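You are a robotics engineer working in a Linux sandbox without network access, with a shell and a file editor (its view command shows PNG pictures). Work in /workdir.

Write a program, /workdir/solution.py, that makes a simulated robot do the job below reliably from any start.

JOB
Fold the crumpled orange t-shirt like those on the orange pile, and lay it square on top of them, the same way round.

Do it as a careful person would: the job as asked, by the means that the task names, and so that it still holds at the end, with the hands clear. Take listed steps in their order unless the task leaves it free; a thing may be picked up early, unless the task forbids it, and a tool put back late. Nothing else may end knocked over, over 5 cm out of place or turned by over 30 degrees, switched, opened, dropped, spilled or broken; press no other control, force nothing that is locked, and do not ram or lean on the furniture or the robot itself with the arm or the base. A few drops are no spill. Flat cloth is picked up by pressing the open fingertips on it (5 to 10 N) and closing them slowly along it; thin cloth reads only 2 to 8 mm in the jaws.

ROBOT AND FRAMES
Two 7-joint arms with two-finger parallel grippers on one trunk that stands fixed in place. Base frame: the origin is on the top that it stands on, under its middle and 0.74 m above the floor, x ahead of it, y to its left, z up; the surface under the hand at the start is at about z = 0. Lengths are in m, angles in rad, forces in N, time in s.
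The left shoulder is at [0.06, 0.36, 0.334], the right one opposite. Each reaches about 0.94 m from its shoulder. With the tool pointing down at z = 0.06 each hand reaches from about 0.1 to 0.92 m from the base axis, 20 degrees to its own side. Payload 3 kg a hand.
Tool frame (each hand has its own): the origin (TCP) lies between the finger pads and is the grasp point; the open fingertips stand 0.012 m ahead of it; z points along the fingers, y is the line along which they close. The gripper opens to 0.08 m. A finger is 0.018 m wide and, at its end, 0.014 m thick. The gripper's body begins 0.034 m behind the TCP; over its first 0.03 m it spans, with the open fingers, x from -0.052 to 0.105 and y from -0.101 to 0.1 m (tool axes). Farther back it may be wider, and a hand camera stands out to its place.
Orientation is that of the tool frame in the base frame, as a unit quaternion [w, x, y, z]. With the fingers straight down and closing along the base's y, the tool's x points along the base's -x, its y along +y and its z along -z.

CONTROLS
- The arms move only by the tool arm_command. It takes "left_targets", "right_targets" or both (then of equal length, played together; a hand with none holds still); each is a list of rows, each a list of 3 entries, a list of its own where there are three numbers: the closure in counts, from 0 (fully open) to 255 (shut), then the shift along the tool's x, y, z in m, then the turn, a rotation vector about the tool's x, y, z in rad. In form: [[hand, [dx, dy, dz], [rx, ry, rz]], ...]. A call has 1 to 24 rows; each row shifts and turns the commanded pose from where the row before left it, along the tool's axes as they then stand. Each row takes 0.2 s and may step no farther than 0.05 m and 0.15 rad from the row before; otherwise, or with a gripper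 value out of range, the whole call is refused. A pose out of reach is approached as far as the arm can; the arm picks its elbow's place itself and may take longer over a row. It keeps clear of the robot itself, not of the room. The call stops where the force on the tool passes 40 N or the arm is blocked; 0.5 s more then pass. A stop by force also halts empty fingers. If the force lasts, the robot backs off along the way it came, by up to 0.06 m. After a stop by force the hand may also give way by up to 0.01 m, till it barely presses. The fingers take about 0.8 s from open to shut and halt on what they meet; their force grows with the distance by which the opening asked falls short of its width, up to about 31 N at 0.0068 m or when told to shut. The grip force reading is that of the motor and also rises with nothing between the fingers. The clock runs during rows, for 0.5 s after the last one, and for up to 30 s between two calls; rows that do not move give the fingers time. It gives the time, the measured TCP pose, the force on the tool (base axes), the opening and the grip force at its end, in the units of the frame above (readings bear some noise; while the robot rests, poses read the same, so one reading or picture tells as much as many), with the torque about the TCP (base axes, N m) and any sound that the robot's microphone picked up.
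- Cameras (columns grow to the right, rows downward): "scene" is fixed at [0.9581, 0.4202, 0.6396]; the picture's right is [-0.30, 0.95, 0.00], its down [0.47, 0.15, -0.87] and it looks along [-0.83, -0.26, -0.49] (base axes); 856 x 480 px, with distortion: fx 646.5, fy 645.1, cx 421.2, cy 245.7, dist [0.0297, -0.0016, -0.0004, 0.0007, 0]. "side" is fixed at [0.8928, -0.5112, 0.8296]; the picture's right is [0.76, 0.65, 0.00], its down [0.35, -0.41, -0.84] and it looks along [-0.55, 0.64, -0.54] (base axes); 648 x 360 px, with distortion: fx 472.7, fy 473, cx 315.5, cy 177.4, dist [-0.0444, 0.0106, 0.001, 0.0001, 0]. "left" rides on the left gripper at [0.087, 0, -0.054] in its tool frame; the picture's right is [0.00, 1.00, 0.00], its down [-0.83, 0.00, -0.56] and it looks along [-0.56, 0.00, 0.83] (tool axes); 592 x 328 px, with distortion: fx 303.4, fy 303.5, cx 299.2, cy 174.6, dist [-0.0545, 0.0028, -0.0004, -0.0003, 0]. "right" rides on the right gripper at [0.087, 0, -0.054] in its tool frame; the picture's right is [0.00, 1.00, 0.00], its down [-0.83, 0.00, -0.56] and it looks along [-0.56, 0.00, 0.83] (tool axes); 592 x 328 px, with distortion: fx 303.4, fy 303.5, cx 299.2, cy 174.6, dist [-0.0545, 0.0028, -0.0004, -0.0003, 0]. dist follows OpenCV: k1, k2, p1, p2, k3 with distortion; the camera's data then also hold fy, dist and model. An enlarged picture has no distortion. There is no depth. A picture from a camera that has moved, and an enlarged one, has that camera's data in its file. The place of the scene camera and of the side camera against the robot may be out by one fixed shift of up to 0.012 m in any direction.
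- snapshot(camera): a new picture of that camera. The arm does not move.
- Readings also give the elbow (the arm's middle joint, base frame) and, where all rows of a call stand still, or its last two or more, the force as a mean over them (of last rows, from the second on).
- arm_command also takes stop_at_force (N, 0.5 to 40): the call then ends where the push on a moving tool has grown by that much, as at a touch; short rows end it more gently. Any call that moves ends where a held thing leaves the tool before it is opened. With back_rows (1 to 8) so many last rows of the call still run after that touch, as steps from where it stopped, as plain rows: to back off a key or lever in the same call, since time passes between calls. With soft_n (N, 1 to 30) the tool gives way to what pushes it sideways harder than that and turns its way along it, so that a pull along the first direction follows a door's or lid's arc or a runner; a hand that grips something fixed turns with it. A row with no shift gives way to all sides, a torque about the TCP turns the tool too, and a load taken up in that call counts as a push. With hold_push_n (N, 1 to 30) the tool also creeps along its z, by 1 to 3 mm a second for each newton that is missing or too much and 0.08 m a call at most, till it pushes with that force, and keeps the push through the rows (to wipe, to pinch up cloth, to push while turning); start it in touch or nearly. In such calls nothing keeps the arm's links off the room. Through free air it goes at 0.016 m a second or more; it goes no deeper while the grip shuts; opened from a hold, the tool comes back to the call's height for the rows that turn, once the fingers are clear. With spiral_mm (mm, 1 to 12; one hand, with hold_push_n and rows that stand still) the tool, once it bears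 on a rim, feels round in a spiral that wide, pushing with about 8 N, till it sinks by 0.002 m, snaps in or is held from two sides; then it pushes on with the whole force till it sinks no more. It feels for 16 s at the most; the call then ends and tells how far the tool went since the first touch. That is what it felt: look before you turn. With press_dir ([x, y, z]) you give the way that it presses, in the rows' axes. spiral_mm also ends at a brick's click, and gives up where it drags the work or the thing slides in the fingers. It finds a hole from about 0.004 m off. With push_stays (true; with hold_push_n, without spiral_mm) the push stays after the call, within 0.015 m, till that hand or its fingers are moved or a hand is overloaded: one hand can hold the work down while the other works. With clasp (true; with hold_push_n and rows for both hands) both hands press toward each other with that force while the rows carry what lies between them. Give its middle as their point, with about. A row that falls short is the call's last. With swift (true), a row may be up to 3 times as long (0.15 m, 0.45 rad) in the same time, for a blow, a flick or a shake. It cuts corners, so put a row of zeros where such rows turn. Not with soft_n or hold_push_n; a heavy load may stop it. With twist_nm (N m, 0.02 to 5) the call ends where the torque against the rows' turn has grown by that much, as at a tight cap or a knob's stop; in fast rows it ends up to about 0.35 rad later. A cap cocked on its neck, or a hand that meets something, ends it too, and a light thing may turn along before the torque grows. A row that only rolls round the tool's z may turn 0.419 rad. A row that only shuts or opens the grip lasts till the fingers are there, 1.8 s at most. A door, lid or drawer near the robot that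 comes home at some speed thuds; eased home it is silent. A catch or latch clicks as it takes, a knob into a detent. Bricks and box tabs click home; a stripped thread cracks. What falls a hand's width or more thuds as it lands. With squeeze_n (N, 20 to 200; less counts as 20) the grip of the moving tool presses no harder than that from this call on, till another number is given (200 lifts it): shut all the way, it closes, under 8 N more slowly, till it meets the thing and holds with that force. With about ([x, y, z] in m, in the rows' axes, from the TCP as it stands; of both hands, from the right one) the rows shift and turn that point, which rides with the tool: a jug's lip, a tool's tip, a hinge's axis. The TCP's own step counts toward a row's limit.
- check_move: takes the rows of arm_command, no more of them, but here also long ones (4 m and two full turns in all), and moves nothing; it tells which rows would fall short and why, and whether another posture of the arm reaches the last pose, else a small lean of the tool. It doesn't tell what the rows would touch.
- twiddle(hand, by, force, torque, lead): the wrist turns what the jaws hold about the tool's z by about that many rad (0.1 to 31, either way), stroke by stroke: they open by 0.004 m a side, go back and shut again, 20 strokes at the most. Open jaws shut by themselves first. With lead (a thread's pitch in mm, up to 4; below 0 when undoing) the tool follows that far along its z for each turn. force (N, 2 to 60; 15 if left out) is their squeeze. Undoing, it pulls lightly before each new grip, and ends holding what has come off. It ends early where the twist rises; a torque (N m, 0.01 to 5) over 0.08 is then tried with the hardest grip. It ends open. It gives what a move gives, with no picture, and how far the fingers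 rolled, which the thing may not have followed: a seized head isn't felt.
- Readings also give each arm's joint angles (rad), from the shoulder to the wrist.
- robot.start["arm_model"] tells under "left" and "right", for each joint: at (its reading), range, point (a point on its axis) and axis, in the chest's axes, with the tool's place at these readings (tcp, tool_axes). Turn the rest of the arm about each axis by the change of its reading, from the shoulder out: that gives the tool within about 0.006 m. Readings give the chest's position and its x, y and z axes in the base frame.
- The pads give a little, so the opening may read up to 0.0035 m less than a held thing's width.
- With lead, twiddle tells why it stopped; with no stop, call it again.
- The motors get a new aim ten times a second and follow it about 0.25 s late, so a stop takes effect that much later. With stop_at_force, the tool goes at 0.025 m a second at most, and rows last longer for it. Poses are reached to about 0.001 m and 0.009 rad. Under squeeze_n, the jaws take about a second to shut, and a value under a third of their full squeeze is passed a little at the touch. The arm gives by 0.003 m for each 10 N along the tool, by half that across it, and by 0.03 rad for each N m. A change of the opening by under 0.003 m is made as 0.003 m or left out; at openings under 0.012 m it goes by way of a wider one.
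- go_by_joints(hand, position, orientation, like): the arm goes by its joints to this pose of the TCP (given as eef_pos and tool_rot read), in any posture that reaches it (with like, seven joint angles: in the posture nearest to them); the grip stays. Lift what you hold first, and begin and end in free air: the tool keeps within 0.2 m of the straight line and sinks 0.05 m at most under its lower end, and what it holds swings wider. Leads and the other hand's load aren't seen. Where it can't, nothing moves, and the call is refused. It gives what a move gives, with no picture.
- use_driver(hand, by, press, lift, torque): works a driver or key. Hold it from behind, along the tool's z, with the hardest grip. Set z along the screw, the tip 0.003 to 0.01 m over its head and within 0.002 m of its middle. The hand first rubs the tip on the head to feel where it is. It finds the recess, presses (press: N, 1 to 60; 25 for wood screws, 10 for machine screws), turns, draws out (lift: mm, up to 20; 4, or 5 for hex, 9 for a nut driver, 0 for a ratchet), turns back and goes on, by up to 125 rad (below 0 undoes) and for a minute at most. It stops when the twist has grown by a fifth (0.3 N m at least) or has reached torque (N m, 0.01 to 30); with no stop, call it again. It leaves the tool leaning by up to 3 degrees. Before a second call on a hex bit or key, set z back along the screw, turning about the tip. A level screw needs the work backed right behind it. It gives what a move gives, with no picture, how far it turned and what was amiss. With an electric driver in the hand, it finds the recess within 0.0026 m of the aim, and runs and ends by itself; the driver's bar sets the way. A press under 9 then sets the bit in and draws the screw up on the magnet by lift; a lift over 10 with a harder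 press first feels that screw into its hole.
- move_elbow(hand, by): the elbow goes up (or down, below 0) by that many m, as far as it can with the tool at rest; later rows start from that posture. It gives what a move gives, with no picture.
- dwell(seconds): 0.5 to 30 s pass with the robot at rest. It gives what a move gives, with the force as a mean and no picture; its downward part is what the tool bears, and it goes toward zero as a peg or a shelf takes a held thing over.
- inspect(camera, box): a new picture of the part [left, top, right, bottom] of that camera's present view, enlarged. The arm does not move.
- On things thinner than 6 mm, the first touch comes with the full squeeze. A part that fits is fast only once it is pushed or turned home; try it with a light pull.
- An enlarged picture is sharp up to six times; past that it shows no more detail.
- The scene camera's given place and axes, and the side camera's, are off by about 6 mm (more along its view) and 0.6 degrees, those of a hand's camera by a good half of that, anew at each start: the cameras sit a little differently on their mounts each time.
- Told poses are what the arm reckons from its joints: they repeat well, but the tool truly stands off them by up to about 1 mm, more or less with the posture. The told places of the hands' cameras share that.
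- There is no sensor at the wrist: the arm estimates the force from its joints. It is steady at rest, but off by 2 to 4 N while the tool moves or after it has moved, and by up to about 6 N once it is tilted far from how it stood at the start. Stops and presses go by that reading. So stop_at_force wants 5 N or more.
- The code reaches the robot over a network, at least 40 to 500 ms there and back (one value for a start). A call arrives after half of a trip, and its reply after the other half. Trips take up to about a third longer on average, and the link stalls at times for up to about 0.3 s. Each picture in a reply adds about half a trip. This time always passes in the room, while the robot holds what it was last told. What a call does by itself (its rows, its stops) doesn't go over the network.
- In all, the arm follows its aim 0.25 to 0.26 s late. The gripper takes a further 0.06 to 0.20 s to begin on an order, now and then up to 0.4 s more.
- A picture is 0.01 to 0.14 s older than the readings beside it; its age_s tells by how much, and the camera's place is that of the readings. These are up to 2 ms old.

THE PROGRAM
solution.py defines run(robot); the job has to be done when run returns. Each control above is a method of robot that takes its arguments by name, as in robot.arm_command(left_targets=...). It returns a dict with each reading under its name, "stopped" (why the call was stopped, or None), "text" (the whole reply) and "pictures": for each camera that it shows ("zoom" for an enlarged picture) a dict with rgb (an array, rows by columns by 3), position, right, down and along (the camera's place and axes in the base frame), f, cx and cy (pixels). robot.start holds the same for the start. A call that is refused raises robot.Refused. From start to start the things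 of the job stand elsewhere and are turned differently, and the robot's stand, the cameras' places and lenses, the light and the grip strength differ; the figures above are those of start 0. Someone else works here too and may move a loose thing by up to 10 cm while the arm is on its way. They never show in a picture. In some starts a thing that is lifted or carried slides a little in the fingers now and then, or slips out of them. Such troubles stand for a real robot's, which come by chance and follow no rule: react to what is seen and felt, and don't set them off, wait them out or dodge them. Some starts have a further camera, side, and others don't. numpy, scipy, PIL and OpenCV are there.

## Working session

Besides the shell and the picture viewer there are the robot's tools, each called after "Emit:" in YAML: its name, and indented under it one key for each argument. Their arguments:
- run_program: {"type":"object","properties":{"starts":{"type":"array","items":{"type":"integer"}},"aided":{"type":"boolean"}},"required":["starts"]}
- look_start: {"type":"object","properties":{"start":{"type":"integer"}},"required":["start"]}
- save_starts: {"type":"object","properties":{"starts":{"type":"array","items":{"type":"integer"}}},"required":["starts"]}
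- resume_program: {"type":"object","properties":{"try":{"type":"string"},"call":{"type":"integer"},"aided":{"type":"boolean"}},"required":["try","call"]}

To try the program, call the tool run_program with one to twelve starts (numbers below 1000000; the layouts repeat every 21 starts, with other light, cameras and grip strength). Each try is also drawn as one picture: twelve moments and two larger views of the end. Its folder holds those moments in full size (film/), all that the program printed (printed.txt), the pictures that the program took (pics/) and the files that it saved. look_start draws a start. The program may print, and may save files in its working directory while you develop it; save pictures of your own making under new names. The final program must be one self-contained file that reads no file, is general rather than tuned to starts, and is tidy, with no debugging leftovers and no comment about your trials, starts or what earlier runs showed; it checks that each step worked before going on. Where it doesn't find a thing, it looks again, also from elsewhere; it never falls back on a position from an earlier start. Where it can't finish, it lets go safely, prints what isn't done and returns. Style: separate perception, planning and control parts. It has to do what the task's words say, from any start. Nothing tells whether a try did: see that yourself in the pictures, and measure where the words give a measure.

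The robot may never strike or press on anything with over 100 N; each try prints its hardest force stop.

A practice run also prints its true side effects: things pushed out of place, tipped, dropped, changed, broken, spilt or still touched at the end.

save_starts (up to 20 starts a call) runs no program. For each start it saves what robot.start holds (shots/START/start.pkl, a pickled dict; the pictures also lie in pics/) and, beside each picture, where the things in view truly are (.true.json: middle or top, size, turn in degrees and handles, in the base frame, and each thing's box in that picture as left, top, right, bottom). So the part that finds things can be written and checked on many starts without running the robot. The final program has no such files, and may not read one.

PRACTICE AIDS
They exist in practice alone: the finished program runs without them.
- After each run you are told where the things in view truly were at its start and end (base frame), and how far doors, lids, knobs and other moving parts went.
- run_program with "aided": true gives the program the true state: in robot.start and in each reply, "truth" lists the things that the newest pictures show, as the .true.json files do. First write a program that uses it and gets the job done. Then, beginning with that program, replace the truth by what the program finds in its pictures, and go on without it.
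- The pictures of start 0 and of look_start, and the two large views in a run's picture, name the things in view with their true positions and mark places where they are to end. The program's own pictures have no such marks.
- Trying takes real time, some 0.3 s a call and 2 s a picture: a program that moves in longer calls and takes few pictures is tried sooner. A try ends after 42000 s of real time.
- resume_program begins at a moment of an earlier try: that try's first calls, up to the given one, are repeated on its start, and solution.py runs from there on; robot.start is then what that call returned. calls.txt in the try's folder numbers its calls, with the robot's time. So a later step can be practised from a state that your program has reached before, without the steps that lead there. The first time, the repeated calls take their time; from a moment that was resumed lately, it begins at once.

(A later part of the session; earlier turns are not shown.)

```bash
cd /workdir; cat dev/mock.py dev/runlocal.py
```

```text
"""Rough local stand-in for the robot: kinematic arms, XPBD cloth, simple renderer."""
import numpy as np, cv2, os, pickle, time, json
from scipy.spatial.transform import Rotation as Rot
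from cloth import *; import kin, geo
SIDES=('left','right'); HERE=os.path.dirname(os.path.abspath(__file__))
CAM_P=np.array([0.087,0,-0.054]); CAM_R=np.array([[0,1,0],[-0.8266,0,-0.5628],[-0.5628,0,0.8266]])
CORN=np.array([[x,y,-.034] for x in(-.025,.025) for y in(-.1,0,.1)]+[[.105,0,-.04]])
PILES=[(.32,.53),(.37,.48),(.37,.58),(.37,.38),(.32,.38),(.32,.48),(.37,.38),(.37,.48),(.37,.48),(.37,.38),(.32,.38),(.32,.33),(.37,.43),(.37,.58),(.37,.48),(.37,.38),(.37,.38),(.37,.38),(.37,.38),(.37,.38),(.27,.53)]
def boxmesh(c,R,H,n=2):
    V=[];T=[];g=np.linspace(-1,1,n+1)
    for ax in range(3):
        for sg in(-1,1):
            o=len(V)
            for a in g:
                for b in g: V.append(np.roll([sg,a,b],ax))
            for i in range(n):
                for j in range(n): k=o+i*(n+1)+j; T+=[[k,k+1,k+n+1],[k+1,k+n+2,k+n+1]]
    return c+(np.array(V)*H)@R.T,np.array(T)
def capmesh(a,b,r):
    d=b-a; L=np.linalg.norm(d); z=d/max(L,1e-9); x=np.cross(z,[0.3,0.5,0.8]); x/=np.linalg.norm(x); y=np.cross(z,x)
    prof=[(-r,0),(-.7*r,.7*r),(0,r),(L/3,r),(2*L/3,r),(L,r),(L+.7*r,.7*r),(L+r,0)]; an=np.arange(10)*np.pi/5
    V=np.concatenate([a+z*h+q*(np.outer(np.cos(an),x)+np.outer(np.sin(an),y)) for h,q in prof])
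    return V,np.array([t for i in range(7) for j in range(10) for t in([i*10+j,i*10+(j+1)%10,i*10+10+j],[i*10+(j+1)%10,i*10+10+(j+1)%10,i*10+10+j])])
def heap(seed,c):
    f=f'{HERE}/heaps/{seed}_{c.n}.npy'
    if os.path.exists(f): return np.load(f)
    rs=np.random.RandomState(seed); B=f32([box([0,0,-0.02],np.eye(3),[2,2,0.02],0.0015,0.6)]); k=rs.randint(c.n); p0=c.x[k,:3].copy()
    c.w[k]=0; ph=rs.rand(4)*6.3
    for i in range(520):
        t=i/100; z=min(t*0.45,0.7) if t<2.4 else max(0.06,0.7-(t-2.4)*0.3); a=np.clip(t-2,0,1)*0.05
        c.tgt[k,:3]=[p0[0]+a*np.sin(3*t+ph[0]),p0[1]+a*np.sin(2.3*t+ph[1]),z+0.003]
        if i==460: c.w[k]=1
        c.step(B)
    x=c.x.copy(); x[:,:2]-=x[:,:2].mean(0); os.makedirs(HERE+'/heaps',exist_ok=True); np.save(f,x); return x
FLIP={'right':np.array([1,1,1,-1,1,-1,1.]),'left':np.array([-1,1,-1,-1,-1,-1,-1.])}; OFF=np.array([0,0,0,0,0,np.pi,np.pi/4])
def reading(k,q): return (q-OFF)*FLIP[k]
RANGE=[[-2.86234,2.86234],[-1.72788,1.72788],[-2.86234,2.86234],[0.10472,3.03687],[-2.86234,2.86234],[-0.57596,3.12414],[-3.64774,2.07694]]
def arm_model(k,q):
    p,R,P,Z=kin.fk(k,q); o=[0,0,.334]
    return dict(at=reading(k,q).tolist(),range=RANGE,point=(P-o).tolist(),axis=(Z*FLIP[k][:,None]).tolist(),tcp=(p-o).tolist(),tool_axes=R.T.tolist())
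def track(k,q,p,R):
    p0,R0,_,_=kin.fk(k,q); w=kin.logR(R0.T@R); n=int(max(np.linalg.norm(p-p0)/.02,np.linalg.norm(w)/.08))+1
    for i in range(1,n+1):
        g,G=p0+(p-p0)*i/n,R0@Rot.from_rotvec(w*i/n).as_matrix()
        for _ in range(3):
            a,A,P,Z=kin.fk(k,q); e=np.r_[g-a,kin.logR(G@A.T)]; J=np.vstack([np.cross(Z,a-P).T,Z.T]); q=np.clip(q+J.T@np.linalg.solve(J@J.T+1e-4*np.eye(6),e),kin.LO,np.minimum(kin.HI,[9,9,9,-.47,9,9,9]))
    a,A,_,_=kin.fk(k,q); return q,np.linalg.norm(a-p),np.linalg.norm(kin.logR(R@A.T))
class Robot:
    class Refused(Exception): pass
    def __init__(s,seed,out=None,flat=None,trouble=False,**kw):
        rs=s.rs=np.random.RandomState(seed+1000); s.out=out; s.trouble=trouble; s.frames=[]; s.warn=[]; s.calls=0; s.npic=0
        px,py=PILES[seed%21]; s.pile=np.array([px,py]); s.pile_yaw=np.radians(1); s.table=(px-0.43,px+0.37,py-1.06,py+0.14)
        kw.setdefault('bendk',np.exp(rs.uniform(np.log(.012),np.log(.033)))); c=s.c=Cloth(**kw); a=rs.rand()*6.28; ctr=[px+rs.uniform(-.07,.03),py-rs.uniform(.35,.44),0]
        if flat is None: x=heap(seed%40,c)[:,:3]
        else: ctr=[flat[0],flat[1],0]; a=flat[2]; x=(s.c.rest-[0,0.245,0])*([1,1,.0015] if flat[3] else [-1,1,-.0015])+[0,0,.003]
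        c.x[:,:3]=Rot.from_euler('z',a).apply(x)+ctr; c.v[:]=0
        s.t=0; s.ticks=0; s.trip=rs.uniform(.04,.5); s.strength=rs.uniform(15,34); s.cast=rs.uniform(.8,1.1)*rs.uniform(.94,1.06,3); s.H={}
        for k,y in zip(SIDES,(py-0.12,py-0.6)):
            p=np.array([rs.uniform(.45,.6),y,rs.uniform(.27,.37)]); R=np.diag([-1.,1,-1])
            s.H[k]=dict(cp=p.copy(),cR=R.copy(),p=p.copy(),R=R.copy(),m=p.copy(),mR=R.copy(),q=kin.ik(k,p,R)[0],w=0.08,cw=0.08,held=None,F=np.zeros(3),bias=rs.randn(3),
                        ep=rs.randn(3)*0.002,eR=Rot.from_rotvec(rs.randn(3)*0.0035).as_matrix(),ap=p.copy(),aR=R.copy())
        s.tex=s.texture(); s.start=s.reply(); s.start['pictures']={}; s.start.update({'arm_model':{k:arm_model(k,s.H[k]['q']) for k in SIDES},'chest position':[0,0,.334],'chest axes':np.eye(3).tolist()}); s.cpu=time.process_time()
    def texture(s):
        D=s.c.D; u,v=np.meshgrid(np.arange(-400,400)/1000,np.arange(0,600)/1000); tex=[]
        n=cv2.GaussianBlur(np.random.RandomState(0).randn(*u.shape),(0,0),1.5)*0.15+1
        for sd in(1,-1):
            im=np.ones(u.shape+(3,))*[186,94,38]*n[...,None]; dep=D['front'] if sd>0 else D['back']
            e=np.hypot(u/(D['neck'][0]+.015),(v-D['neck'][1])/(dep+.015)); im[(e<1)&(e>.9)]*=.8; im[np.abs(v-.016)<.002]*=.85
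            if sd>0:
                r=np.hypot(u,v-D['print_y']); im[r<.058]=(205,205,190); im[r<.043]=(50,88,90); im[r<.019]=(205,205,190); im[r<.007]=(50,88,90)
            tex.append(im)
        return f32(tex)
    def render(s,cam,W,Ht):
        c=s.c; ms=[(c.x[:,:3],c.T,None)]
        for k,h in s.H.items():
            p,R=h['p'],h['R']
            for i,(a,b,r) in enumerate(kin.capsules(k,h['q'])[:9]): ms.append(capmesh(a,b,r)+((200,200,200),))
            ms.append(boxmesh(p+R@[0,0,-.066],R,[.03,.1,.032],4)+((200,200,200),))
            for sg in(-1,1): ms+=[boxmesh(p+R@[0,sg*(h['w']/2+.007),.001],R,[.009,.007,.011])+((50,48,46),),boxmesh(p+R@[0,sg*(h['w']/2+.016),-.02],R,[.01,.008,.018])+((160,163,160),)]
            if np.linalg.norm(cam['position']-p-R@CAM_P)>.02: ms.append(boxmesh(p+R@CAM_P,R,[.016]*3)+((30,30,30),))
        for a,b,r in kin.POLE: ms.append(capmesh(a,b,r)+((55,55,65),))
        PR=Rot.from_euler('z',s.pile_yaw).as_matrix(); ms.append(boxmesh(np.r_[s.pile,.0205],PR,[.116,.1,.0205],6)+((186,94,38),))
        V=np.concatenate([m[0] for m in ms]); o=np.cumsum([0]+[len(m[0]) for m in ms]); T=i32(np.concatenate([m[1]+k for m,k in zip(ms,o)])); part=np.concatenate([[i]*len(m[1]) for i,m in enumerate(ms)])
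        uv=geo.project(cam,V); z=(V-cam['position'])@cam['along']; iz=np.where((z>.012)&(uv[:,0]>-9e3),1/np.maximum(z,1e-3),-1)
        out=np.zeros((Ht*W,4),np.float32); ids=np.full(Ht*W,-1,np.int32); raster(v4(np.c_[uv,iz]),T,len(T),W,Ht,out,ids,0)
        U,Vv=np.meshgrid(np.arange(W),np.arange(Ht)); x=(U.ravel()-cam['cx'])/cam['f']; y=(Vv.ravel()-cam['cy'])/cam['f']
        if 'dist' in cam:
            k=1
            for _ in range(4): k=1+cam['dist'][0]*(x*x+y*y)/k**2
            x,y=x/k,y/k
        ray=np.outer(x,cam['right'])+np.outer(y,cam['down'])+cam['along']; d=np.where(ray[:,2]<-1e-3,-cam['position'][2]/np.minimum(ray[:,2],-1e-3),1e3); G=cam['position']+ray*d[:,None]
        tb=s.table; on=(G[:,0]>tb[0])&(G[:,0]<tb[1])&(G[:,1]>tb[2])&(G[:,1]<tb[3]); im=np.where(on[:,None],[155.,157,148],[52.,88,54]); depth=np.where(on,d,3.)
        m=(ids>=0)&(out[:,2]*depth>.999); t=T[ids[m]]; b=np.c_[1-out[m,0]-out[m,1],out[m,:2]]; pt=part[ids[m]]; depth[m]=1/out[m,2]
        N=np.cross(V[t[:,1]]-V[t[:,0]],V[t[:,2]]-V[t[:,0]]); N/=np.linalg.norm(N,axis=1,keepdims=True)+1e-12; back=(N*ray[m]).sum(1)>0; N*=-np.sign((N*ray[m]).sum(1))[:,None]
        col=np.array([q[2] or (0,0,0) for q in ms],float)[pt]; cl=pt==0; r=(c.rest[t[cl]]*b[cl][...,None]).sum(1)
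        col[cl]=s.tex[(c.side[ids[m][cl]]<0)*1 if c.layers==2 else back[cl]*1,np.clip(r[:,1]*1000,0,599).astype(int),np.clip(r[:,0]*1000+400,0,799).astype(int)]
        pl=(pt==len(ms)-1)&(N[:,2]>.9); r=((V[t[pl]]*b[pl][...,None]).sum(1)-np.r_[s.pile,0])@PR
        col[pl]=s.tex[0,np.clip((c.D['neck'][1]-.116-r[:,0])*1000,0,599).astype(int),(r[:,1]*1000+400).astype(int)]
        im[m]=col*(.62+.38*N@[.25,.15,.956])[:,None]; im=f32(im.reshape(Ht,W,3)); depth=f32(depth.reshape(Ht,W))
        ao=np.clip((depth-cv2.GaussianBlur(np.minimum(depth,3),(0,0),4))/.03,0,1)*(depth<2.9); im*=(1-.35*ao)[...,None]
        return im
    def picture(s,k,box_=None):
        h=s.H[k]; mk=lambda p,R:dict(position=h['p']+h['R']@p,**dict(zip(('right','down','along'),R@h['R'].T)))
        lens=dict(f=303.4,fy=303.4,cx=299.2,cy=174.6,dist=np.array([-.0545,0,0,0,0]),model='radial')
        if box_ is not None:
            l,t,r,b=box_; z=min(592/(r-l),328/(b-t))*.97; lens=dict(f=303.4*z,cx=296-((l+r)/2-299.2)*z,cy=164-((t+b)/2-174.6)*z)
        im=s.render({**mk(CAM_P+h['ep'],CAM_R@h['eR']),**lens},592,328); im=cv2.GaussianBlur(im,(0,0),.9)*s.cast+s.rs.randn(328,592,1)*2
        pic={**mk(CAM_P,CAM_R),**lens,'rgb':np.clip(im,0,255).astype(np.uint8),'age_s':.03}; return pic
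    def overview(s):
        p=np.array([1.35,-0.35,1.05]); a=np.array([.35,0,.17])-p; a/=np.linalg.norm(a); r=np.cross(a,[0,0,1]); r/=np.linalg.norm(r)
        im=np.clip(s.render(dict(position=p,right=r,down=np.cross(a,r),along=a,f=330,cx=140,cy=115),280,230),0,255).astype(np.uint8)
        cv2.putText(im,'%d %.0fs'%(s.calls,s.t),(2,12),0,.45,(255,255,0),1); return im
    def reply(s,stopped=None):
        d=dict(stopped=stopped,text='',clock=round(s.t,1),pictures={}); c=s.c
        for k,h in s.H.items():
            q=Rot.from_matrix(h['R']).as_quat(); d[k+'_eef_pos']=list(map(float,h['p'].round(4))); d[k+'_tool_rot']=list(map(float,q[[3,0,1,2]].round(3)))
            d[k+'_wrist_force']=d[k+'_mean force']=list(map(float,(h['F']+h['bias']+s.rs.randn(3)*.8).round(1))); d[k+'_width']=round(h['w'],4); d[k+'_gripper_force']=s.strength if h['cw']<h['w']+1e-4<.02 else 0.1
            d[k+'_joint angles']=list(reading(k,h['q']).round(3))
        P=lambda k:list(map(float,c.x[c.marks[k],:3].round(3)))
        d['truth']=[dict(name='orange t-shirt',own_corners=[P('hem-'),P('hem+'),P('tip+'),P('tip-')],neck=list(map(float,((c.x[c.marks['neck+']]+c.x[c.marks['neck-']])[:3]/2).round(3))))]
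        s.cpu=time.process_time(); return d
    def note(s,m): s.warn.append('call %d t=%.1f: %s'%(s.calls,s.t,m))
    def tick(s,push=()):
        c=s.c; tb=s.table; B=[box([(tb[0]+tb[1])/2,(tb[2]+tb[3])/2,-.02],np.eye(3),[(tb[1]-tb[0])/2,(tb[3]-tb[2])/2,.02],.0015,c.mu_table),
           box(np.r_[s.pile,.0205],Rot.from_euler('z',s.pile_yaw).as_matrix(),[.108,.094,.0125],.009,.6),box([0,0,.3],np.eye(3),[0.005,0.005,.3],.045,.3)]
        B+=[box([.05,y,.2],np.eye(3),[.015,.005,.2],.07,.3) for y in(-.36,.36)]; active=False
        for k,h in s.H.items():
            p0=h['p'].copy()
            for a,b in(('m','ap'),('p','m')): h[a]=h[a]+(h[b]-h[a])*.085
            for a,b in(('mR','aR'),('R','mR')):
                w=kin.logR(h[a].T@h[b])
                if w@w>1e-10: h[a]=h[a]@Rot.from_rotvec(w*.085).as_matrix()
            p,R=h['p'],h['R']; low=p[2]+.012*R[2,2]-.009*abs(R[2,0])-(h['w']/2+.012)*abs(R[2,1]); fl=s.floor(p); h['press']=0
            cor=p+CORN@R.T
            if s.ticks%10==0 and any(q[2]<s.floor(q) for q in cor): s.note(k+' hand body hits at %s'%p.round(2))
            if low<fl: p[2]+=fl-low; h['press']=(p[2]-h['ap'][2])*3300
            if h['cw']<.012 and h['held'] is None and h['w']>.012:
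                L=(c.x[:,:3]-p)@R; i=np.flatnonzero((abs(L[:,0])<.0105)&(abs(L[:,1])<h['w']/2+.011)&(L[:,2]>-.03)&(L[:,2]<.0145)&(c.w>0)); L=L[i]; E=L.copy()
                if len(i):
                    mid,half=(L[:,1].max()+L[:,1].min())/2,np.ptp(L[:,1])/2; E[:,1]=.002*(L[:,1]-mid)/max(half,.005); E[:,2]=np.maximum(-.03,np.minimum(L[:,2],.0095)-.85*np.maximum(0,half-.008-abs(L[:,1]-mid)))
                h['held']=[i,L,E,h['w']]; c.w[i]=0; h['stop']=min(.012,.002+.0004*len(i)) if len(i) else 0
            if h['held'] is not None and h['cw']>h['w']+.002: s.drop(h); h['held']=None
            h['w']+=np.clip(max(h['cw'],h.get('stop',0) if h['held'] is not None else 0)-h['w'],-.001,.001)
            if h['held'] is not None and len(h['held'][0]):
                i,L,E,w0=h['held']; f=np.clip((w0-h['w'])/(w0-h['stop']),0,1); c.tgt[i,:3]=p+(L+(E-L)*f)@R.T; active=True; h['F']=h['F']*.8+.2*c.f[i,:3].sum(0)
                if f>=1 and np.linalg.norm(h['F'])>s.strength*.9 and not h['press']: s.note(k+' torn out'); s.drop(h)
                elif s.trouble and p[2]>.15 and s.rs.rand()<.00012: s.note(k+' slipped'); s.drop(h)
            else: h['F']=np.zeros(3)
            mv=(p-p0)/10; near=np.linalg.norm(c.x[:,:3]-p,axis=1).min()<.13; active|=near
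            if near: B+=[box(p0+R@[0,0,-.066],R,[.02,.09,.022],.011,.3,mv),box(p0+R@[0,0,-.18],R,[.01,.01,.06],.04,.3,mv),box(p0+R@[.07,0,-.06],R,[.025,.005,.005],.011,.3,mv)]+[box(p0+R@[0,sg*(h['w']/2+.009),-.016],R,[.004,.002,.017],.005,.3,mv) for sg in(-1,1)]
        c.calm=0 if active or np.percentile(np.abs(c.v[:,:3]).max(1),99)>.01 else c.calm+1
        if c.calm<20: c.step(f32(B)); s.busy=getattr(s,'busy',0)+.01
        s.t+=.01; s.ticks+=1
    def drop(s,h): i=h['held'][0]; s.c.w[i]=1; h['held'][0]=i[:0]; h['stop']=0
    def floor(s,p):
        tb=s.table
        if not(tb[0]<p[0]<tb[1] and tb[2]<p[1]<tb[3]): return -1
        return .041 if (abs(p[:2]-s.pile)<[.122,.1075]).all() else .0005
    def wait(s,t):
        for _ in range(int(round(t*100))): s.tick()
    def begin(s): s.calls+=1; s.wait(min(30,time.process_time()-s.cpu)+s.trip/2)
    def end(s,stopped=None):
        s.wait(s.trip/2)
        if s.out: s.frames.append(s.overview())
        return s.reply(stopped)
    def arm_command(s,left_targets=None,right_targets=None,swift=False,stop_at_force=None,hold_push_n=None,squeeze_n=None,push_stays=None):
        rows={k:r for k,r in zip(SIDES,(left_targets,right_targets)) if r is not None}; n=len(next(iter(rows.values()))); lim=3 if swift else 1
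        json.dumps(rows)
        for r in rows.values():
            if len(r)!=n or not 1<=n<=24 or any(not 0<=g<=255 or np.linalg.norm(d)>.05*lim or np.linalg.norm(w)>(max(.419,.15*lim) if abs(w[0])+abs(w[1])<1e-9 else .15*lim) for g,d,w in r) or swift and hold_push_n: raise s.Refused('bad rows')
        s.begin(); stopped=None; short=False; F0={k:s.H[k]['F'].copy() for k in rows}
        for i in range(n):
            old={};T=.2
            for k,r in rows.items():
                h=s.H[k]; g,d,w=r[i]; old[k]=(h['ap'].copy(),h['aR'].copy()); h['cp']=h['cp']+h['cR']@d; h['cR']=h['cR']@Rot.from_rotvec(w).as_matrix()
                q,e,er=track(k,h['q'],h['cp'],h['cR']); T=max(T,np.abs(q-h['q']).max()/2.2); h['q']=q; h['goal']=kin.fk(k,q)[:2] if e>.003 or er>.02 else (h['cp'].copy(),h['cR'].copy())
                if e>.006 or er>.05: short=True; h['cp'],h['cR']=h['goal'][0].copy(),h['goal'][1].copy(); s.note('%s short by %.3f m %.2f rad at %s q=%s'%(k,e,er,h['cp'].round(2),q.round(1)))
                cw=.08*(1-g/255)
                if abs(cw-h['cw'])>1e-4 and np.abs(np.r_[d,w]).max()<1e-6: T=max(T,abs(cw-h['w'])/.1+.2)
                h['cw']=cw
                if stop_at_force: T=max(T,np.linalg.norm(d)/.025)
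            g=kin.clearance(s.H['left']['q'],s.H['right']['q'])
            if g[0]<.005: s.note('clearance %.3f %s %s L%s R%s'%(g[0],g[1],g[2],s.H['left']['cp'].round(2),s.H['right']['cp'].round(2)))
            m=int(round(T*100))
            for j in range(1,m+1):
                for k in rows:
                    h=s.H[k]; p,R=old[k]
                    if hold_push_n and h.get('press',0)<hold_push_n: dz=h['cR'][:,2]*(.00016 if not h.get('press') else .00005); p+=dz; h['cp']=h['cp']+dz; h['goal']=(h['goal'][0]+dz,h['goal'][1])
                    h['ap']=p+(h['goal'][0]-p)*j/m; h['aR']=R@Rot.from_rotvec(kin.logR(R.T@h['goal'][1])*j/m).as_matrix()
                s.tick()
                if stop_at_force and any(np.linalg.norm(s.H[k]['F']-F0[k])+s.H[k]['press']>stop_at_force for k in rows): stopped='touch'
                if any(s.H[k]['press']>40 for k in rows): stopped='force'; s.note('pressed 40 N')
                if stopped: break
            if stopped:
                for k in rows: h=s.H[k]; h['cp']=h['p'].copy(); h['cR']=h['R'].copy(); h['ap']=h['p'].copy(); h['aR']=h['R'].copy()
                break
            if short: break
        s.wait(.5); return s.end(stopped)
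    def check_move(s,**kw): return dict(text='',stopped=None)
    def move_elbow(s,hand,by):
        s.begin(); h=s.H[hand]; h['q']=kin.ik(hand,h['cp'],h['cR'],np.r_[h['q'][:2],h['q'][2]*.5,h['q'][3:]],80,.1)[0]; s.wait(1.5); return s.end()
    def dwell(s,seconds): s.begin(); s.wait(seconds); return s.end()
    def shot(s,name,k,box_=None):
        s.begin(); pic=s.picture(k,box_); s.wait(s.trip); s.npic+=1
        if s.out: cv2.imwrite(f'{s.out}/pics/{s.calls:03d}_{name}.png',pic['rgb'][:,:,::-1]); json.dump({a:np.asarray(b).tolist() for a,b in pic.items() if a!='rgb'},open(f'{s.out}/pics/{s.calls:03d}_{name}.json','w'))
        r=s.reply(); r['pictures']={name:pic}; return r
    def snapshot(s,camera): return s.shot(camera,camera if camera in SIDES else 'left')
    def inspect(s,camera,box): return s.shot('zoom',camera,box)
    def verdict(s):
        c=s.c; P=(c.x[:,:2]-s.pile)@Rot.from_euler('z',s.pile_yaw).as_matrix()[:2,:2]; lo,hi=P.min(0),P.max(0); edge=np.r_[lo+[.122,.1075],hi-[.122,.1075]]
        neck=(P[c.marks['neck+']]+P[c.marks['neck-']])/2; k=np.argmin(np.linalg.norm(c.rest-[0,c.D['print_y']+.08,1],axis=1)); top=c.x[np.linalg.norm(P-P[k],axis=1)<.012,2].max()-c.x[k,2]
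        if c.layers==1: top=max(0,top-.003)+(c.N[k,2]<.5)
        return dict(ok=bool(np.abs(edge).max()<.025 and np.abs(hi-lo-[.244,.215]).max()<.025 and top<.003 and abs(neck[1])<.025 and neck[0]<-.08),edges=(edge*1000).round().astype(int).tolist(),neck=(neck*1000).round().astype(int).tolist(),top=round(float(top),3),zmax=round(float(c.x[:,2].max()),3))
    def film(s,name='film',cols=7,first=0,most=35):
        F=s.frames[first:]; F=[F[int(i)] for i in np.linspace(0,len(F)-1,min(most,len(F)))]; F+=[F[0]*0]*(-len(F)%cols)
        cv2.imwrite(f'{s.out}/{name}.png',np.vstack([np.hstack(F[i:i+cols]) for i in range(0,len(F),cols)])[:,:,::-1])
import sys,os,time,shutil,traceback,contextlib,importlib.util,argparse
os.environ['OMP_NUM_THREADS']=os.environ['OPENBLAS_NUM_THREADS']='1'
sys.path.insert(0,os.path.dirname(os.path.abspath(__file__)))
import mock,pickle,cv2; cv2.setNumThreads(1)
ap=argparse.ArgumentParser(); ap.add_argument('seeds',nargs='+',type=int); ap.add_argument('-f',default='/workdir/dev/cur.py'); ap.add_argument('-k',default='{}'); ap.add_argument('-o',default='/workdir/local'); a=ap.parse_args()
src=open(a.f).read()
def one(seed):
    out=f'{a.o}/{seed}'; shutil.rmtree(out,ignore_errors=True); os.makedirs(out+'/pics'); os.chdir(out); t=time.time()
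    r=mock.Robot(seed,out,**eval(a.k)); ns={'__name__':'solution'}; err=''
    with open('printed.txt','w',buffering=1) as f, contextlib.redirect_stdout(f):
        try: exec(compile(src,a.f,'exec'),ns); ns['run'](r)
        except Exception: err=traceback.format_exc()[-600:]; print(err)
    r.wait(1); r.frames.append(r.overview()); r.film(); open('warn.txt','w').write('\n'.join(r.warn)); pickle.dump((r.c.x,r.frames),open('end.pkl','wb'))
    last=open('printed.txt').read().strip().split('\n')[-1][:100]
    print(seed,'sim %.0fs busy %.0fs real %.0fs'%(r.t,getattr(r,'busy',0),time.time()-t),r.verdict(),'warn',len(r.warn),'|',last,err,flush=True)
if len(a.seeds)==1: one(a.seeds[0])
else:
    import multiprocessing as mp
    with mp.Pool(2) as p: list(p.imap_unordered(one,a.seeds))
```

```bash
cd /workdir; cat dev/cloth.py dev/tp.py; ls local runs; cat shots/0/*/000_scene.true.json 2>/dev/null | head -80; ls shots/0
```

```text
import numpy as np, cv2
from scipy.spatial import Delaunay
from jit import jit
@jit
def integrate(x:'V',xp:'V',v:'V',nrm:'V',w:'F',tgt:'V',n:'i',dt:'f',damp:'f',air:'f',frac:'f'):
    g=vec(0.0,0.0,-9.81)*dt
    for i in range(n):
        xp[i]=x[i]
        if w[i]>0.0:
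            m=nrm[i]; u=v[i]*damp+g; s=dot(u,m)
            x[i]+=(u-m*(s*min(air*(abs(s)+0.15),0.5)))*dt
        else: x[i]+=(tgt[i]-x[i])*frac
    return 0
@jit
def stretch(x:'V',xp:'V',w:'F',E:'I',L:'F',n:'i',alpha:'f',soft:'f',visc:'f',f:'V'):
    for e in range(n):
        a=E[e+e]; b=E[e+e+1]; wa=w[a]; wb=w[b]; d=x[b]-x[a]; l=sqrt(dot(d,d))+1e-9; c=l-L[e]
        if c<0.0: c*=soft
        d=d*(c/(l*(wa+wb+alpha)))+(d-xp[b]+xp[a])*visc
        x[a]+=d*wa; x[b]-=d*wb; f[a]+=d; f[b]-=d
    return 0
@jit
def bend(x:'V',w:'F',B:'I',K:'V',n:'i',k:'f'):
    for e in range(n):
        j=e*4; a=B[j]; b=B[j+1]; c=B[j+2]; d=B[j+3]; q=K[e]
        s=(x[a]*X(q)+x[b]*Y(q)+x[c]*Z(q)+x[d]*W(q))*k
        x[a]-=s*(X(q)*w[a]); x[b]-=s*(Y(q)*w[b]); x[c]-=s*(Z(q)*w[c]); x[d]-=s*(W(q)*w[d])
    return 0
@jit
def broad(x:'V',uv:'V',w:'F',T:'I',n:'i',nt:'i',head:'I',nxt:'I',P:'I',start:'I',cap:'i',cell:'f',r:'f',near:'f'):
    for i in range(32768): head[i]=-1
    for i in range(n):
        p=x[i]/cell; h=((toi(X(p))&31)<<10)|((toi(Y(p))&31)<<5)|(toi(Z(p))&31); nxt[i]=head[h]; head[h]=i
    m=0
    for t in range(nt):
        start[t]=m; a=T[t*3]; b=T[t*3+1]; c=T[t*3+2]; A=x[a]; e1=x[b]-A; e2=x[c]-A
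        lo=(min(min(A,x[b]),x[c])-r)/cell; hi=(max(max(A,x[b]),x[c])+r)/cell
        N=cross(e1,e2); ar=sqrt(dot(N,N))+1e-12; N=N/ar; g1=cross(e2,N)/ar; g2=cross(N,e1)/ar; cu=(uv[a]+uv[b]+uv[c])/3.0; mg=-r*45.0
        for i in range(toi(X(lo)),toi(X(hi))+1):
            for j in range(toi(Y(lo)),toi(Y(hi))+1):
                for k in range(toi(Z(lo)),toi(Z(hi))+1):
                    q=head[((i&31)<<10)|((j&31)<<5)|(k&31)]
                    while q>=0:
                        d=x[q]-A
                        if abs(dot(d,N))<r+0.002:
                            u=dot(d,g1); v=dot(d,g2)
                            if u>mg and v>mg and 1.0-u-v>mg and q!=a and q!=b and q!=c and m<cap:
                                d=uv[q]-cu
                                if dot(d,d)>near: P[m]=q; m+=1
                        q=nxt[q]
    start[nt]=m
    return m
@jit
def narrow(x:'V',xp:'V',w:'F',T:'I',nt:'i',P:'I',start:'I',th:'f',mu:'f',cap:'f'):
    for t in range(nt):
        if start[t]==start[t+1]: continue
        a=T[t*3]; b=T[t*3+1]; c=T[t*3+2]; A=x[a]; e1=x[b]-A; e2=x[c]-A
        N=cross(e1,e2); ar=1.0/(sqrt(dot(N,N))+1e-12); N=N*ar; g1=cross(e2,N)*ar; g2=cross(N,e1)*ar
        for m in range(start[t],start[t+1]):
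            q=P[m]; d=x[q]-A; u=dot(d,g1); v=dot(d,g2); s=1.0-u-v
            if min(min(u,v),s)<-0.12: continue
            h=dot(d,N)
            if abs(h)>th+th: continue
            d=x[q]-x[a]*s-x[b]*u-x[c]*v; h=dot(d,N); r=d-(xp[q]-xp[a]*s-xp[b]*u-xp[c]*v); hr=dot(r,N); sg=1.0
            if h-hr<0.0: sg=-1.0
            pen=th-h*sg
            if pen<=0.0: continue
            pen=min(pen,max(0.0,-hr*sg)+cap); r=r-N*hr
            h=sqrt(dot(r,r))+1e-12; h=min(1.0,mu*pen/h); d=(N*(pen*sg)-r*h)/(w[q]+w[a]*s*s+w[b]*u*u+w[c]*v*v+0.05)
            x[q]+=d*w[q]; x[a]-=d*(w[a]*s); x[b]-=d*(w[b]*u); x[c]-=d*(w[c]*v)
    return 0
@jit
def boxes(x:'V',xp:'V',w:'F',n:'i',B:'V',nb:'i',t:'f'):
    for b in range(nb):
        j=b*7; c=B[j]+B[j+5]*t; e0=B[j+1]; e1=B[j+2]; e2=B[j+3]; H=B[j+4]; rad=X(B[j+6]); mu=Y(B[j+6]); R2=Z(B[j+6])
        for i in range(n):
            d=x[i]-c
            if dot(d,d)>R2 or w[i]==0.0: continue
            l=vec(dot(d,e0),dot(d,e1),dot(d,e2)); o=l-max(min(l,H),-H); s=dot(o,o)
            if s>rad*rad: continue
            if s>1e-14: s=sqrt(s); o=o/s; pen=rad-s
            else:
                q=H-abs(l); pen=min(min(X(q),Y(q)),Z(q)); o=l/(abs(l)+1e-12)
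                if X(q)==pen: o=o*vec(1.0,0.0,0.0)
                elif Y(q)==pen: o=o*vec(0.0,1.0,0.0)
                else: o=o*vec(0.0,0.0,1.0)
                pen+=rad
            pen=min(pen,0.0015); N=e0*X(o)+e1*Y(o)+e2*Z(o); r=x[i]-xp[i]-B[j+5]; r=r-N*dot(r,N)
            s=sqrt(dot(r,r))+1e-12; s=min(1.0,mu*pen/s); x[i]+=N*pen-r*s
    return 0
@jit
def finish(x:'V',xp:'V',v:'V',n:'i',idt:'f'):
    for i in range(n):
        u=(x[i]-xp[i])*idt; s=sqrt(dot(u,u))+1e-9; v[i]=u*min(1.0,2.5/s)
    return 0
@jit
def normals(x:'V',T:'I',n:'i',nt:'i',N:'V'):
    for i in range(n): N[i]=0.0
    for t in range(nt):
        a=T[t*3]; b=T[t*3+1]; c=T[t*3+2]; m=cross(x[b]-x[a],x[c]-x[a]); N[a]+=m; N[b]+=m; N[c]+=m
    for i in range(n): m=N[i]; N[i]=m/(sqrt(dot(m,m))+1e-12)
    return 0
@jit
def raster(p:'V',T:'I',nt:'i',Wd:'i',Ht:'i',out:'V',ids:'I',base:'i'):
    for t in range(nt):
        A=p[T[t*3]]; B=p[T[t*3+1]]; C=p[T[t*3+2]]; lo=min(min(A,B),C); hi=max(max(A,B),C)
        if Z(lo)<=0.0: continue
        e1=B-A; e2=C-A; det=X(e1)*Y(e2)-Y(e1)*X(e2)
        if abs(det)<1e-9: continue
        for j in range(max(0,toi(Y(lo))+1),min(Ht,toi(Y(hi))+1)):
            dy=tof(j)-Y(A)
            for i in range(max(0,toi(X(lo))+1),min(Wd,toi(X(hi))+1)):
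                dx=tof(i)-X(A); u=(dx*Y(e2)-dy*X(e2))/det; v=(dy*X(e1)-dx*Y(e1))/det
                if min(min(u,v),1.0-u-v)<-1e-5: continue
                z=Z(A)+Z(e1)*u+Z(e2)*v; k=j*Wd+i
                if z>Z(out[k]): out[k]=vec(u,v,z); ids[k]=t+base
    return 0
f32=lambda a:np.ascontiguousarray(a,np.float32); i32=lambda a:np.ascontiguousarray(a,np.int32)
def v4(a): a=np.asarray(a); return f32(np.concatenate([a,np.zeros(a.shape[:-1]+(4-a.shape[-1],))],-1))
DIM=dict(hem=(0.175,0),pit=(0.175,0.275),cuff=(0.214,0.262),tip=(0.268,0.353),sh=(0.16,0.428),neck=(0.056,0.475),front=0.033,back=0.02,print_y=0.297)
def mesh(h=0.017,D=DIM,layers=2):
    pts=[];index={};tris=[];side=[];uvs=[]
    def line(a,b): a,b=np.array(a,float),np.array(b,float); k=max(1,round(np.linalg.norm(b-a)/h)); return [a+(b-a)*i/k for i in range(k)]
    m=lambda p:(-p[0],p[1])
    for s in (1,-1)[:layers]:
        nx,ny=D['neck']; dep=D['front'] if s>0 else D['back']; k=round((2*nx+1.1*dep)/h)
        segs=[(line(m(D['hem']),D['hem']),0),(line(D['hem'],D['pit']),1),(line(D['pit'],D['cuff']),1),(line(D['cuff'],D['tip']),0),(line(D['tip'],D['sh']),1),(line(D['sh'],D['neck']),1),
              ([np.array([nx*np.cos(a),ny-dep*np.sin(a)]) if s>0 else np.array([nx*(1-2*a/np.pi),ny-dep*np.sin(a)]) for a in np.arange(k)*np.pi/k],0),
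              (line(m(D['neck']),m(D['sh'])),1),(line(m(D['sh']),m(D['tip'])),1),(line(m(D['tip']),m(D['cuff'])),0),(line(m(D['cuff']),m(D['pit'])),1),(line(m(D['pit']),m(D['hem'])),1)]
        Bd=np.array([p for l,_ in segs for p in l]); seam=[bool(k or i==0) for l,k in segs for i in range(len(l))]; poly=f32(Bd*1000)
        inn=[(x+h/2*(j%2)+s*h/4,y+(s>0)*h*0.29) for j,y in enumerate(np.arange(h*0.75,0.7,h*0.866)) for x in np.arange(-0.45,0.45,h)]
        inn=np.array([p for p in inn if cv2.pointPolygonTest(poly,(p[0]*1000,p[1]*1000),True)>h*600]); P=np.vstack([Bd,inn])
        for it in range(6):
            T=np.array([t for t in Delaunay(P).simplices if cv2.pointPolygonTest(poly,tuple(map(float,P[t].mean(0)*1000)),True)>1.0])
            if it<5:
                S=np.zeros_like(P);c=np.zeros(len(P))
                for a in range(3): np.add.at(S,T[:,a],P[T].mean(1)); np.add.at(c,T[:,a],1)
                P[len(Bd):]=(S/np.maximum(c,1)[:,None])[len(Bd):]
        ids=[]
        for i,p in enumerate(P):
            sm=i<len(Bd) and seam[i]; key=tuple(np.round(p,5))+((0,) if sm else (s,))
            if key not in index: index[key]=len(pts); pts.append([p[0],p[1],0 if sm else s])
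            ids.append(index[key])
        T=np.array(ids)[T]; tris+=list(T if s>0 else T[:,::-1]); side+=[s]*len(T)
    return np.array(pts),np.array(tris),np.array(side)
class Cloth:
    def __init__(s,bendk=0.012,mu=0.5,mu_table=0.5,air=4.0,D=DIM,layers=1,h=0.014):
        s.D=D; s.layers=layers; s.h=h; s.rest,T,s.side=mesh(h,D,layers); s.T=i32(T); s.n=len(s.rest); R=s.rest[:,:2]; s.th=0.0024 if layers==2 else 0.0042
        if layers==1: s.rest[:,2]=0
        ed={}
        for ti,t in enumerate(T):
            for k in range(3): ed.setdefault(tuple(sorted((t[k],t[(k+1)%3]))),[]).append((t[(k+2)%3],s.side[ti]))
        E=np.array(list(ed)); E=E[np.random.RandomState(0).permutation(len(E))]; s.E=i32(E); s.L=f32(np.linalg.norm(R[E[:,0]]-R[E[:,1]],axis=1)); s.E2=i32(E[::-1]); s.L2=f32(s.L[::-1])
        B=[];K=[]
        for (a,b),o in ed.items():
            if len(o)==2 and o[0][1]==o[1][1]:
                q=[a,b,o[0][0],o[1][0]]; B.append(q); K.append(np.linalg.svd(np.c_[R[q],np.ones(4)].T)[2][-1])
        p=np.random.RandomState(0).permutation(len(B)); s.B=i32(np.array(B)[p]); s.K=f32(np.array(K)[p])
        s.x=v4(s.rest*[1,1,0.0015]+[0,0,0.003]); s.xp=s.x.copy(); s.v=s.x*0; s.N=s.x*0; s.f=s.x*0; s.tgt=s.x*0; s.w=np.ones(s.n,np.float32)
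        s.uv=v4(s.rest*[1,1,0.02]); s.bendk,s.mu,s.mu_table,s.air=bendk,mu,mu_table,air
        s.head=np.zeros(32768,np.int32); s.nxt=np.zeros(s.n,np.int32); s.P=np.zeros(300000,np.int32); s.start=np.zeros(len(T)+1,np.int32); s.calm=0
        s.marks={k+sg:int(np.argmin(np.linalg.norm(R-np.array(D[k])*[m,1],axis=1))) for k in('hem','tip','sh','neck','cuff','pit') for sg,m in(('+',1),('-',-1))}
    def step(s,B,sub=10,dt=0.001):
        """B: (nb,7,4) boxes: centre, axes, half size, motion per substep, (radius, mu, reach^2)"""
        normals(s.x,s.T,s.n,len(s.T),s.N); s.f[:]=0; x,xp,w=s.x,s.xp,s.w
        vm=float(np.abs(s.v).max()); s.np=broad(x,s.uv,w,s.T,s.n,len(s.T),s.head,s.nxt,s.P,s.start,len(s.P),0.022,s.th+0.0016+min(0.006,vm*0.007),(s.h*1.25)**2)
        for k in range(sub):
            integrate(x,xp,s.v,s.N,w,s.tgt,s.n,dt,1-1.5*dt,s.air*dt,1/(sub-k))
            bend(x,w,s.B,s.K,len(s.B),s.bendk)
            stretch(x,xp,w,s.E,s.L,len(s.L),0.05,0.25,0.01,s.f); stretch(x,xp,w,s.E2,s.L2,len(s.L),0.05,0.25,0.01,s.f)
            narrow(x,xp,w,s.T,len(s.T),s.P,s.start,s.th,s.mu,0.0001)
            boxes(x,xp,w,s.n,B,len(B),float(k+1)); finish(x,xp,s.v,s.n,1/dt)
        s.f*=0.11/s.n/dt/dt/sub
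def box(c,R,H,rad,mu,move=(0,0,0)):
    return v4([c,R[:,0],R[:,1],R[:,2],H,move,[rad,mu,(np.linalg.norm(H)+rad)**2]])
import sys,glob,os,re,time; sys.path.insert(0,'/workdir/dev')
import geo
exec(open('/workdir/src/a_head.py').read()+open('/workdir/src/b_percept.py').read())
def load(f):
    c=geo.load(f); return {k:(np.array(v) if isinstance(v,list) else v) for k,v in c.items()}
BOX=(0.1,0.8,-0.45,0.45)
def px(p,box=BOX): return (int((box[3]-p[1])/0.002),int((box[1]-p[0])/0.002))
def draw(pics,S=None,pile=None,box=BOX,label=''):
    A,B=geo.ortho(pics[0],*box,res=0.002,z=.005),geo.ortho(pics[1],*box,res=0.002,z=.005); w=A.shape[1]//2; im=np.ascontiguousarray(np.hstack([A[:,:w],B[:,w:]]))
    if pile is not None: cv2.polylines(im,[np.array([px(pile.point(a*pile.size[0]/2,b*pile.size[1]/2),box) for a,b in((1,1),(1,-1),(-1,-1),(-1,1))])],True,(0,255,255),1)
    if S is not None:
        cv2.polylines(im,[np.array([px(p,box) for p in creased(S.lie,SHIRT.samples(300))])],True,(0,0,255),1)
        for name in('hem','sleeve'):
            for sg in(1,-1):
                c=S.corner(name,sg); col=(0,255,0) if c.free else (255,0,0); cv2.circle(im,px(c.point,box),4,col,1); cv2.putText(im,name[0]+('?' if not S.left else 'L' if sg==S.left else 'R'),px(c.point-c.inward*.03,box),0,.45,col,1)
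        label+=' mis %.1f fl %.1f/%.0f loss %.0f A %.2f'%(S.misfit*1e3,S.flat_errors.mean()*1e3,S.flat_errors.max()*1e3,S.lie[5]*1e3,S.region.area/SHIRT.area)
    cv2.putText(im,label,(4,14),0,0.45,(255,255,255),1); return im
def sheet(ims,f,n=4):
    ims=ims+[ims[0]*0]*(-len(ims)%n); cv2.imwrite(f,np.vstack([np.hstack(ims[i:i+n]) for i in range(0,len(ims),n)])[:,:,::-1])
def looks(d):
    for f in sorted(glob.glob(d+'/pics/*_left.png')):
        n=int(os.path.basename(f)[:3]); g=f'{d}/pics/{n+1:03d}_right.png'
        if n and os.path.exists(g):
            p=[load(f),load(g)]
            if min(c['position'][2] for c in p)>0.5: yield n,p
if __name__=='__main__':
    ims=[]
    for d in sys.argv[2:]:
        pile=None
        for n,pics in looks(d):
            t=time.time(); v=View(pics); r=find_pile(v); pile=r[0] if r else pile; t1=time.time()
            sh=find_shirt(v,pile or Box(np.array([.35,.6]),0,np.array([.25,.25]))); t2=time.time(); S=Shirt(*sh) if sh else None
            print(d[-8:],n,r and (r[0].centre.round(3),round(np.degrees(r[0].angle),1),r[0].size.round(3)),'%.2f %.2f %.2f'%(t1-t,t2-t1,time.time()-t2))
            if sh and sh[0].area>.035 or not sh: ims.append(draw(pics,S,pile,label=f'{d.split("start")[-1][-3:]}/{n}'))
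    sheet(ims,sys.argv[1])
local:
1

runs:
003_start0
004_start1
004_start10
004_start11
004_start2
004_start20
004_start3
004_start4
004_start5
004_start6
004_start7
004_start8
004_start9
005_start0
005_start14
005_start16
005_start18
005_start2
005_start9
006_start0
006_start1
006_start2
006_start20
006_start7
006_start8
{"time_s": 0.0, "things": [{"name": "orange t-shirt", "centre": [0.316, 0.18, 0.032], "corners": [[0.242, 0.271, 0.014], [0.29, 0.049, 0.006], [0.408, 0.134, 0.002], [0.383, 0.262, 0.033]], "top_z": 0.086, "own_corners": [[0.282, 0.232, 0.002], [0.313, 0.163, 0.001], [0.282, 0.073, 0.007], [0.243, 0.159, 0.013]], "lies_open": 0.19, "neck": [0.279, 0.064, 0.004], "box": [299, 330, 473, 436]}, {"name": "folded orange t-shirt", "centre": [0.319, 0.528, 0.031], "size": [0.215, 0.244, 0.021], "yaw": 91.0, "tilt": 0, "foot_top_z": [0.021, 0.041], "box": [570, 366, 750, 493]}, {"name": "folded orange t-shirt", "centre": [0.321, 0.536, 0.01], "size": [0.215, 0.244, 0.021], "yaw": 89.0, "tilt": 0, "foot_top_z": [-0.002, 0.022], "box": [570, 420, 750, 493]}]}pics
start.pkl
```

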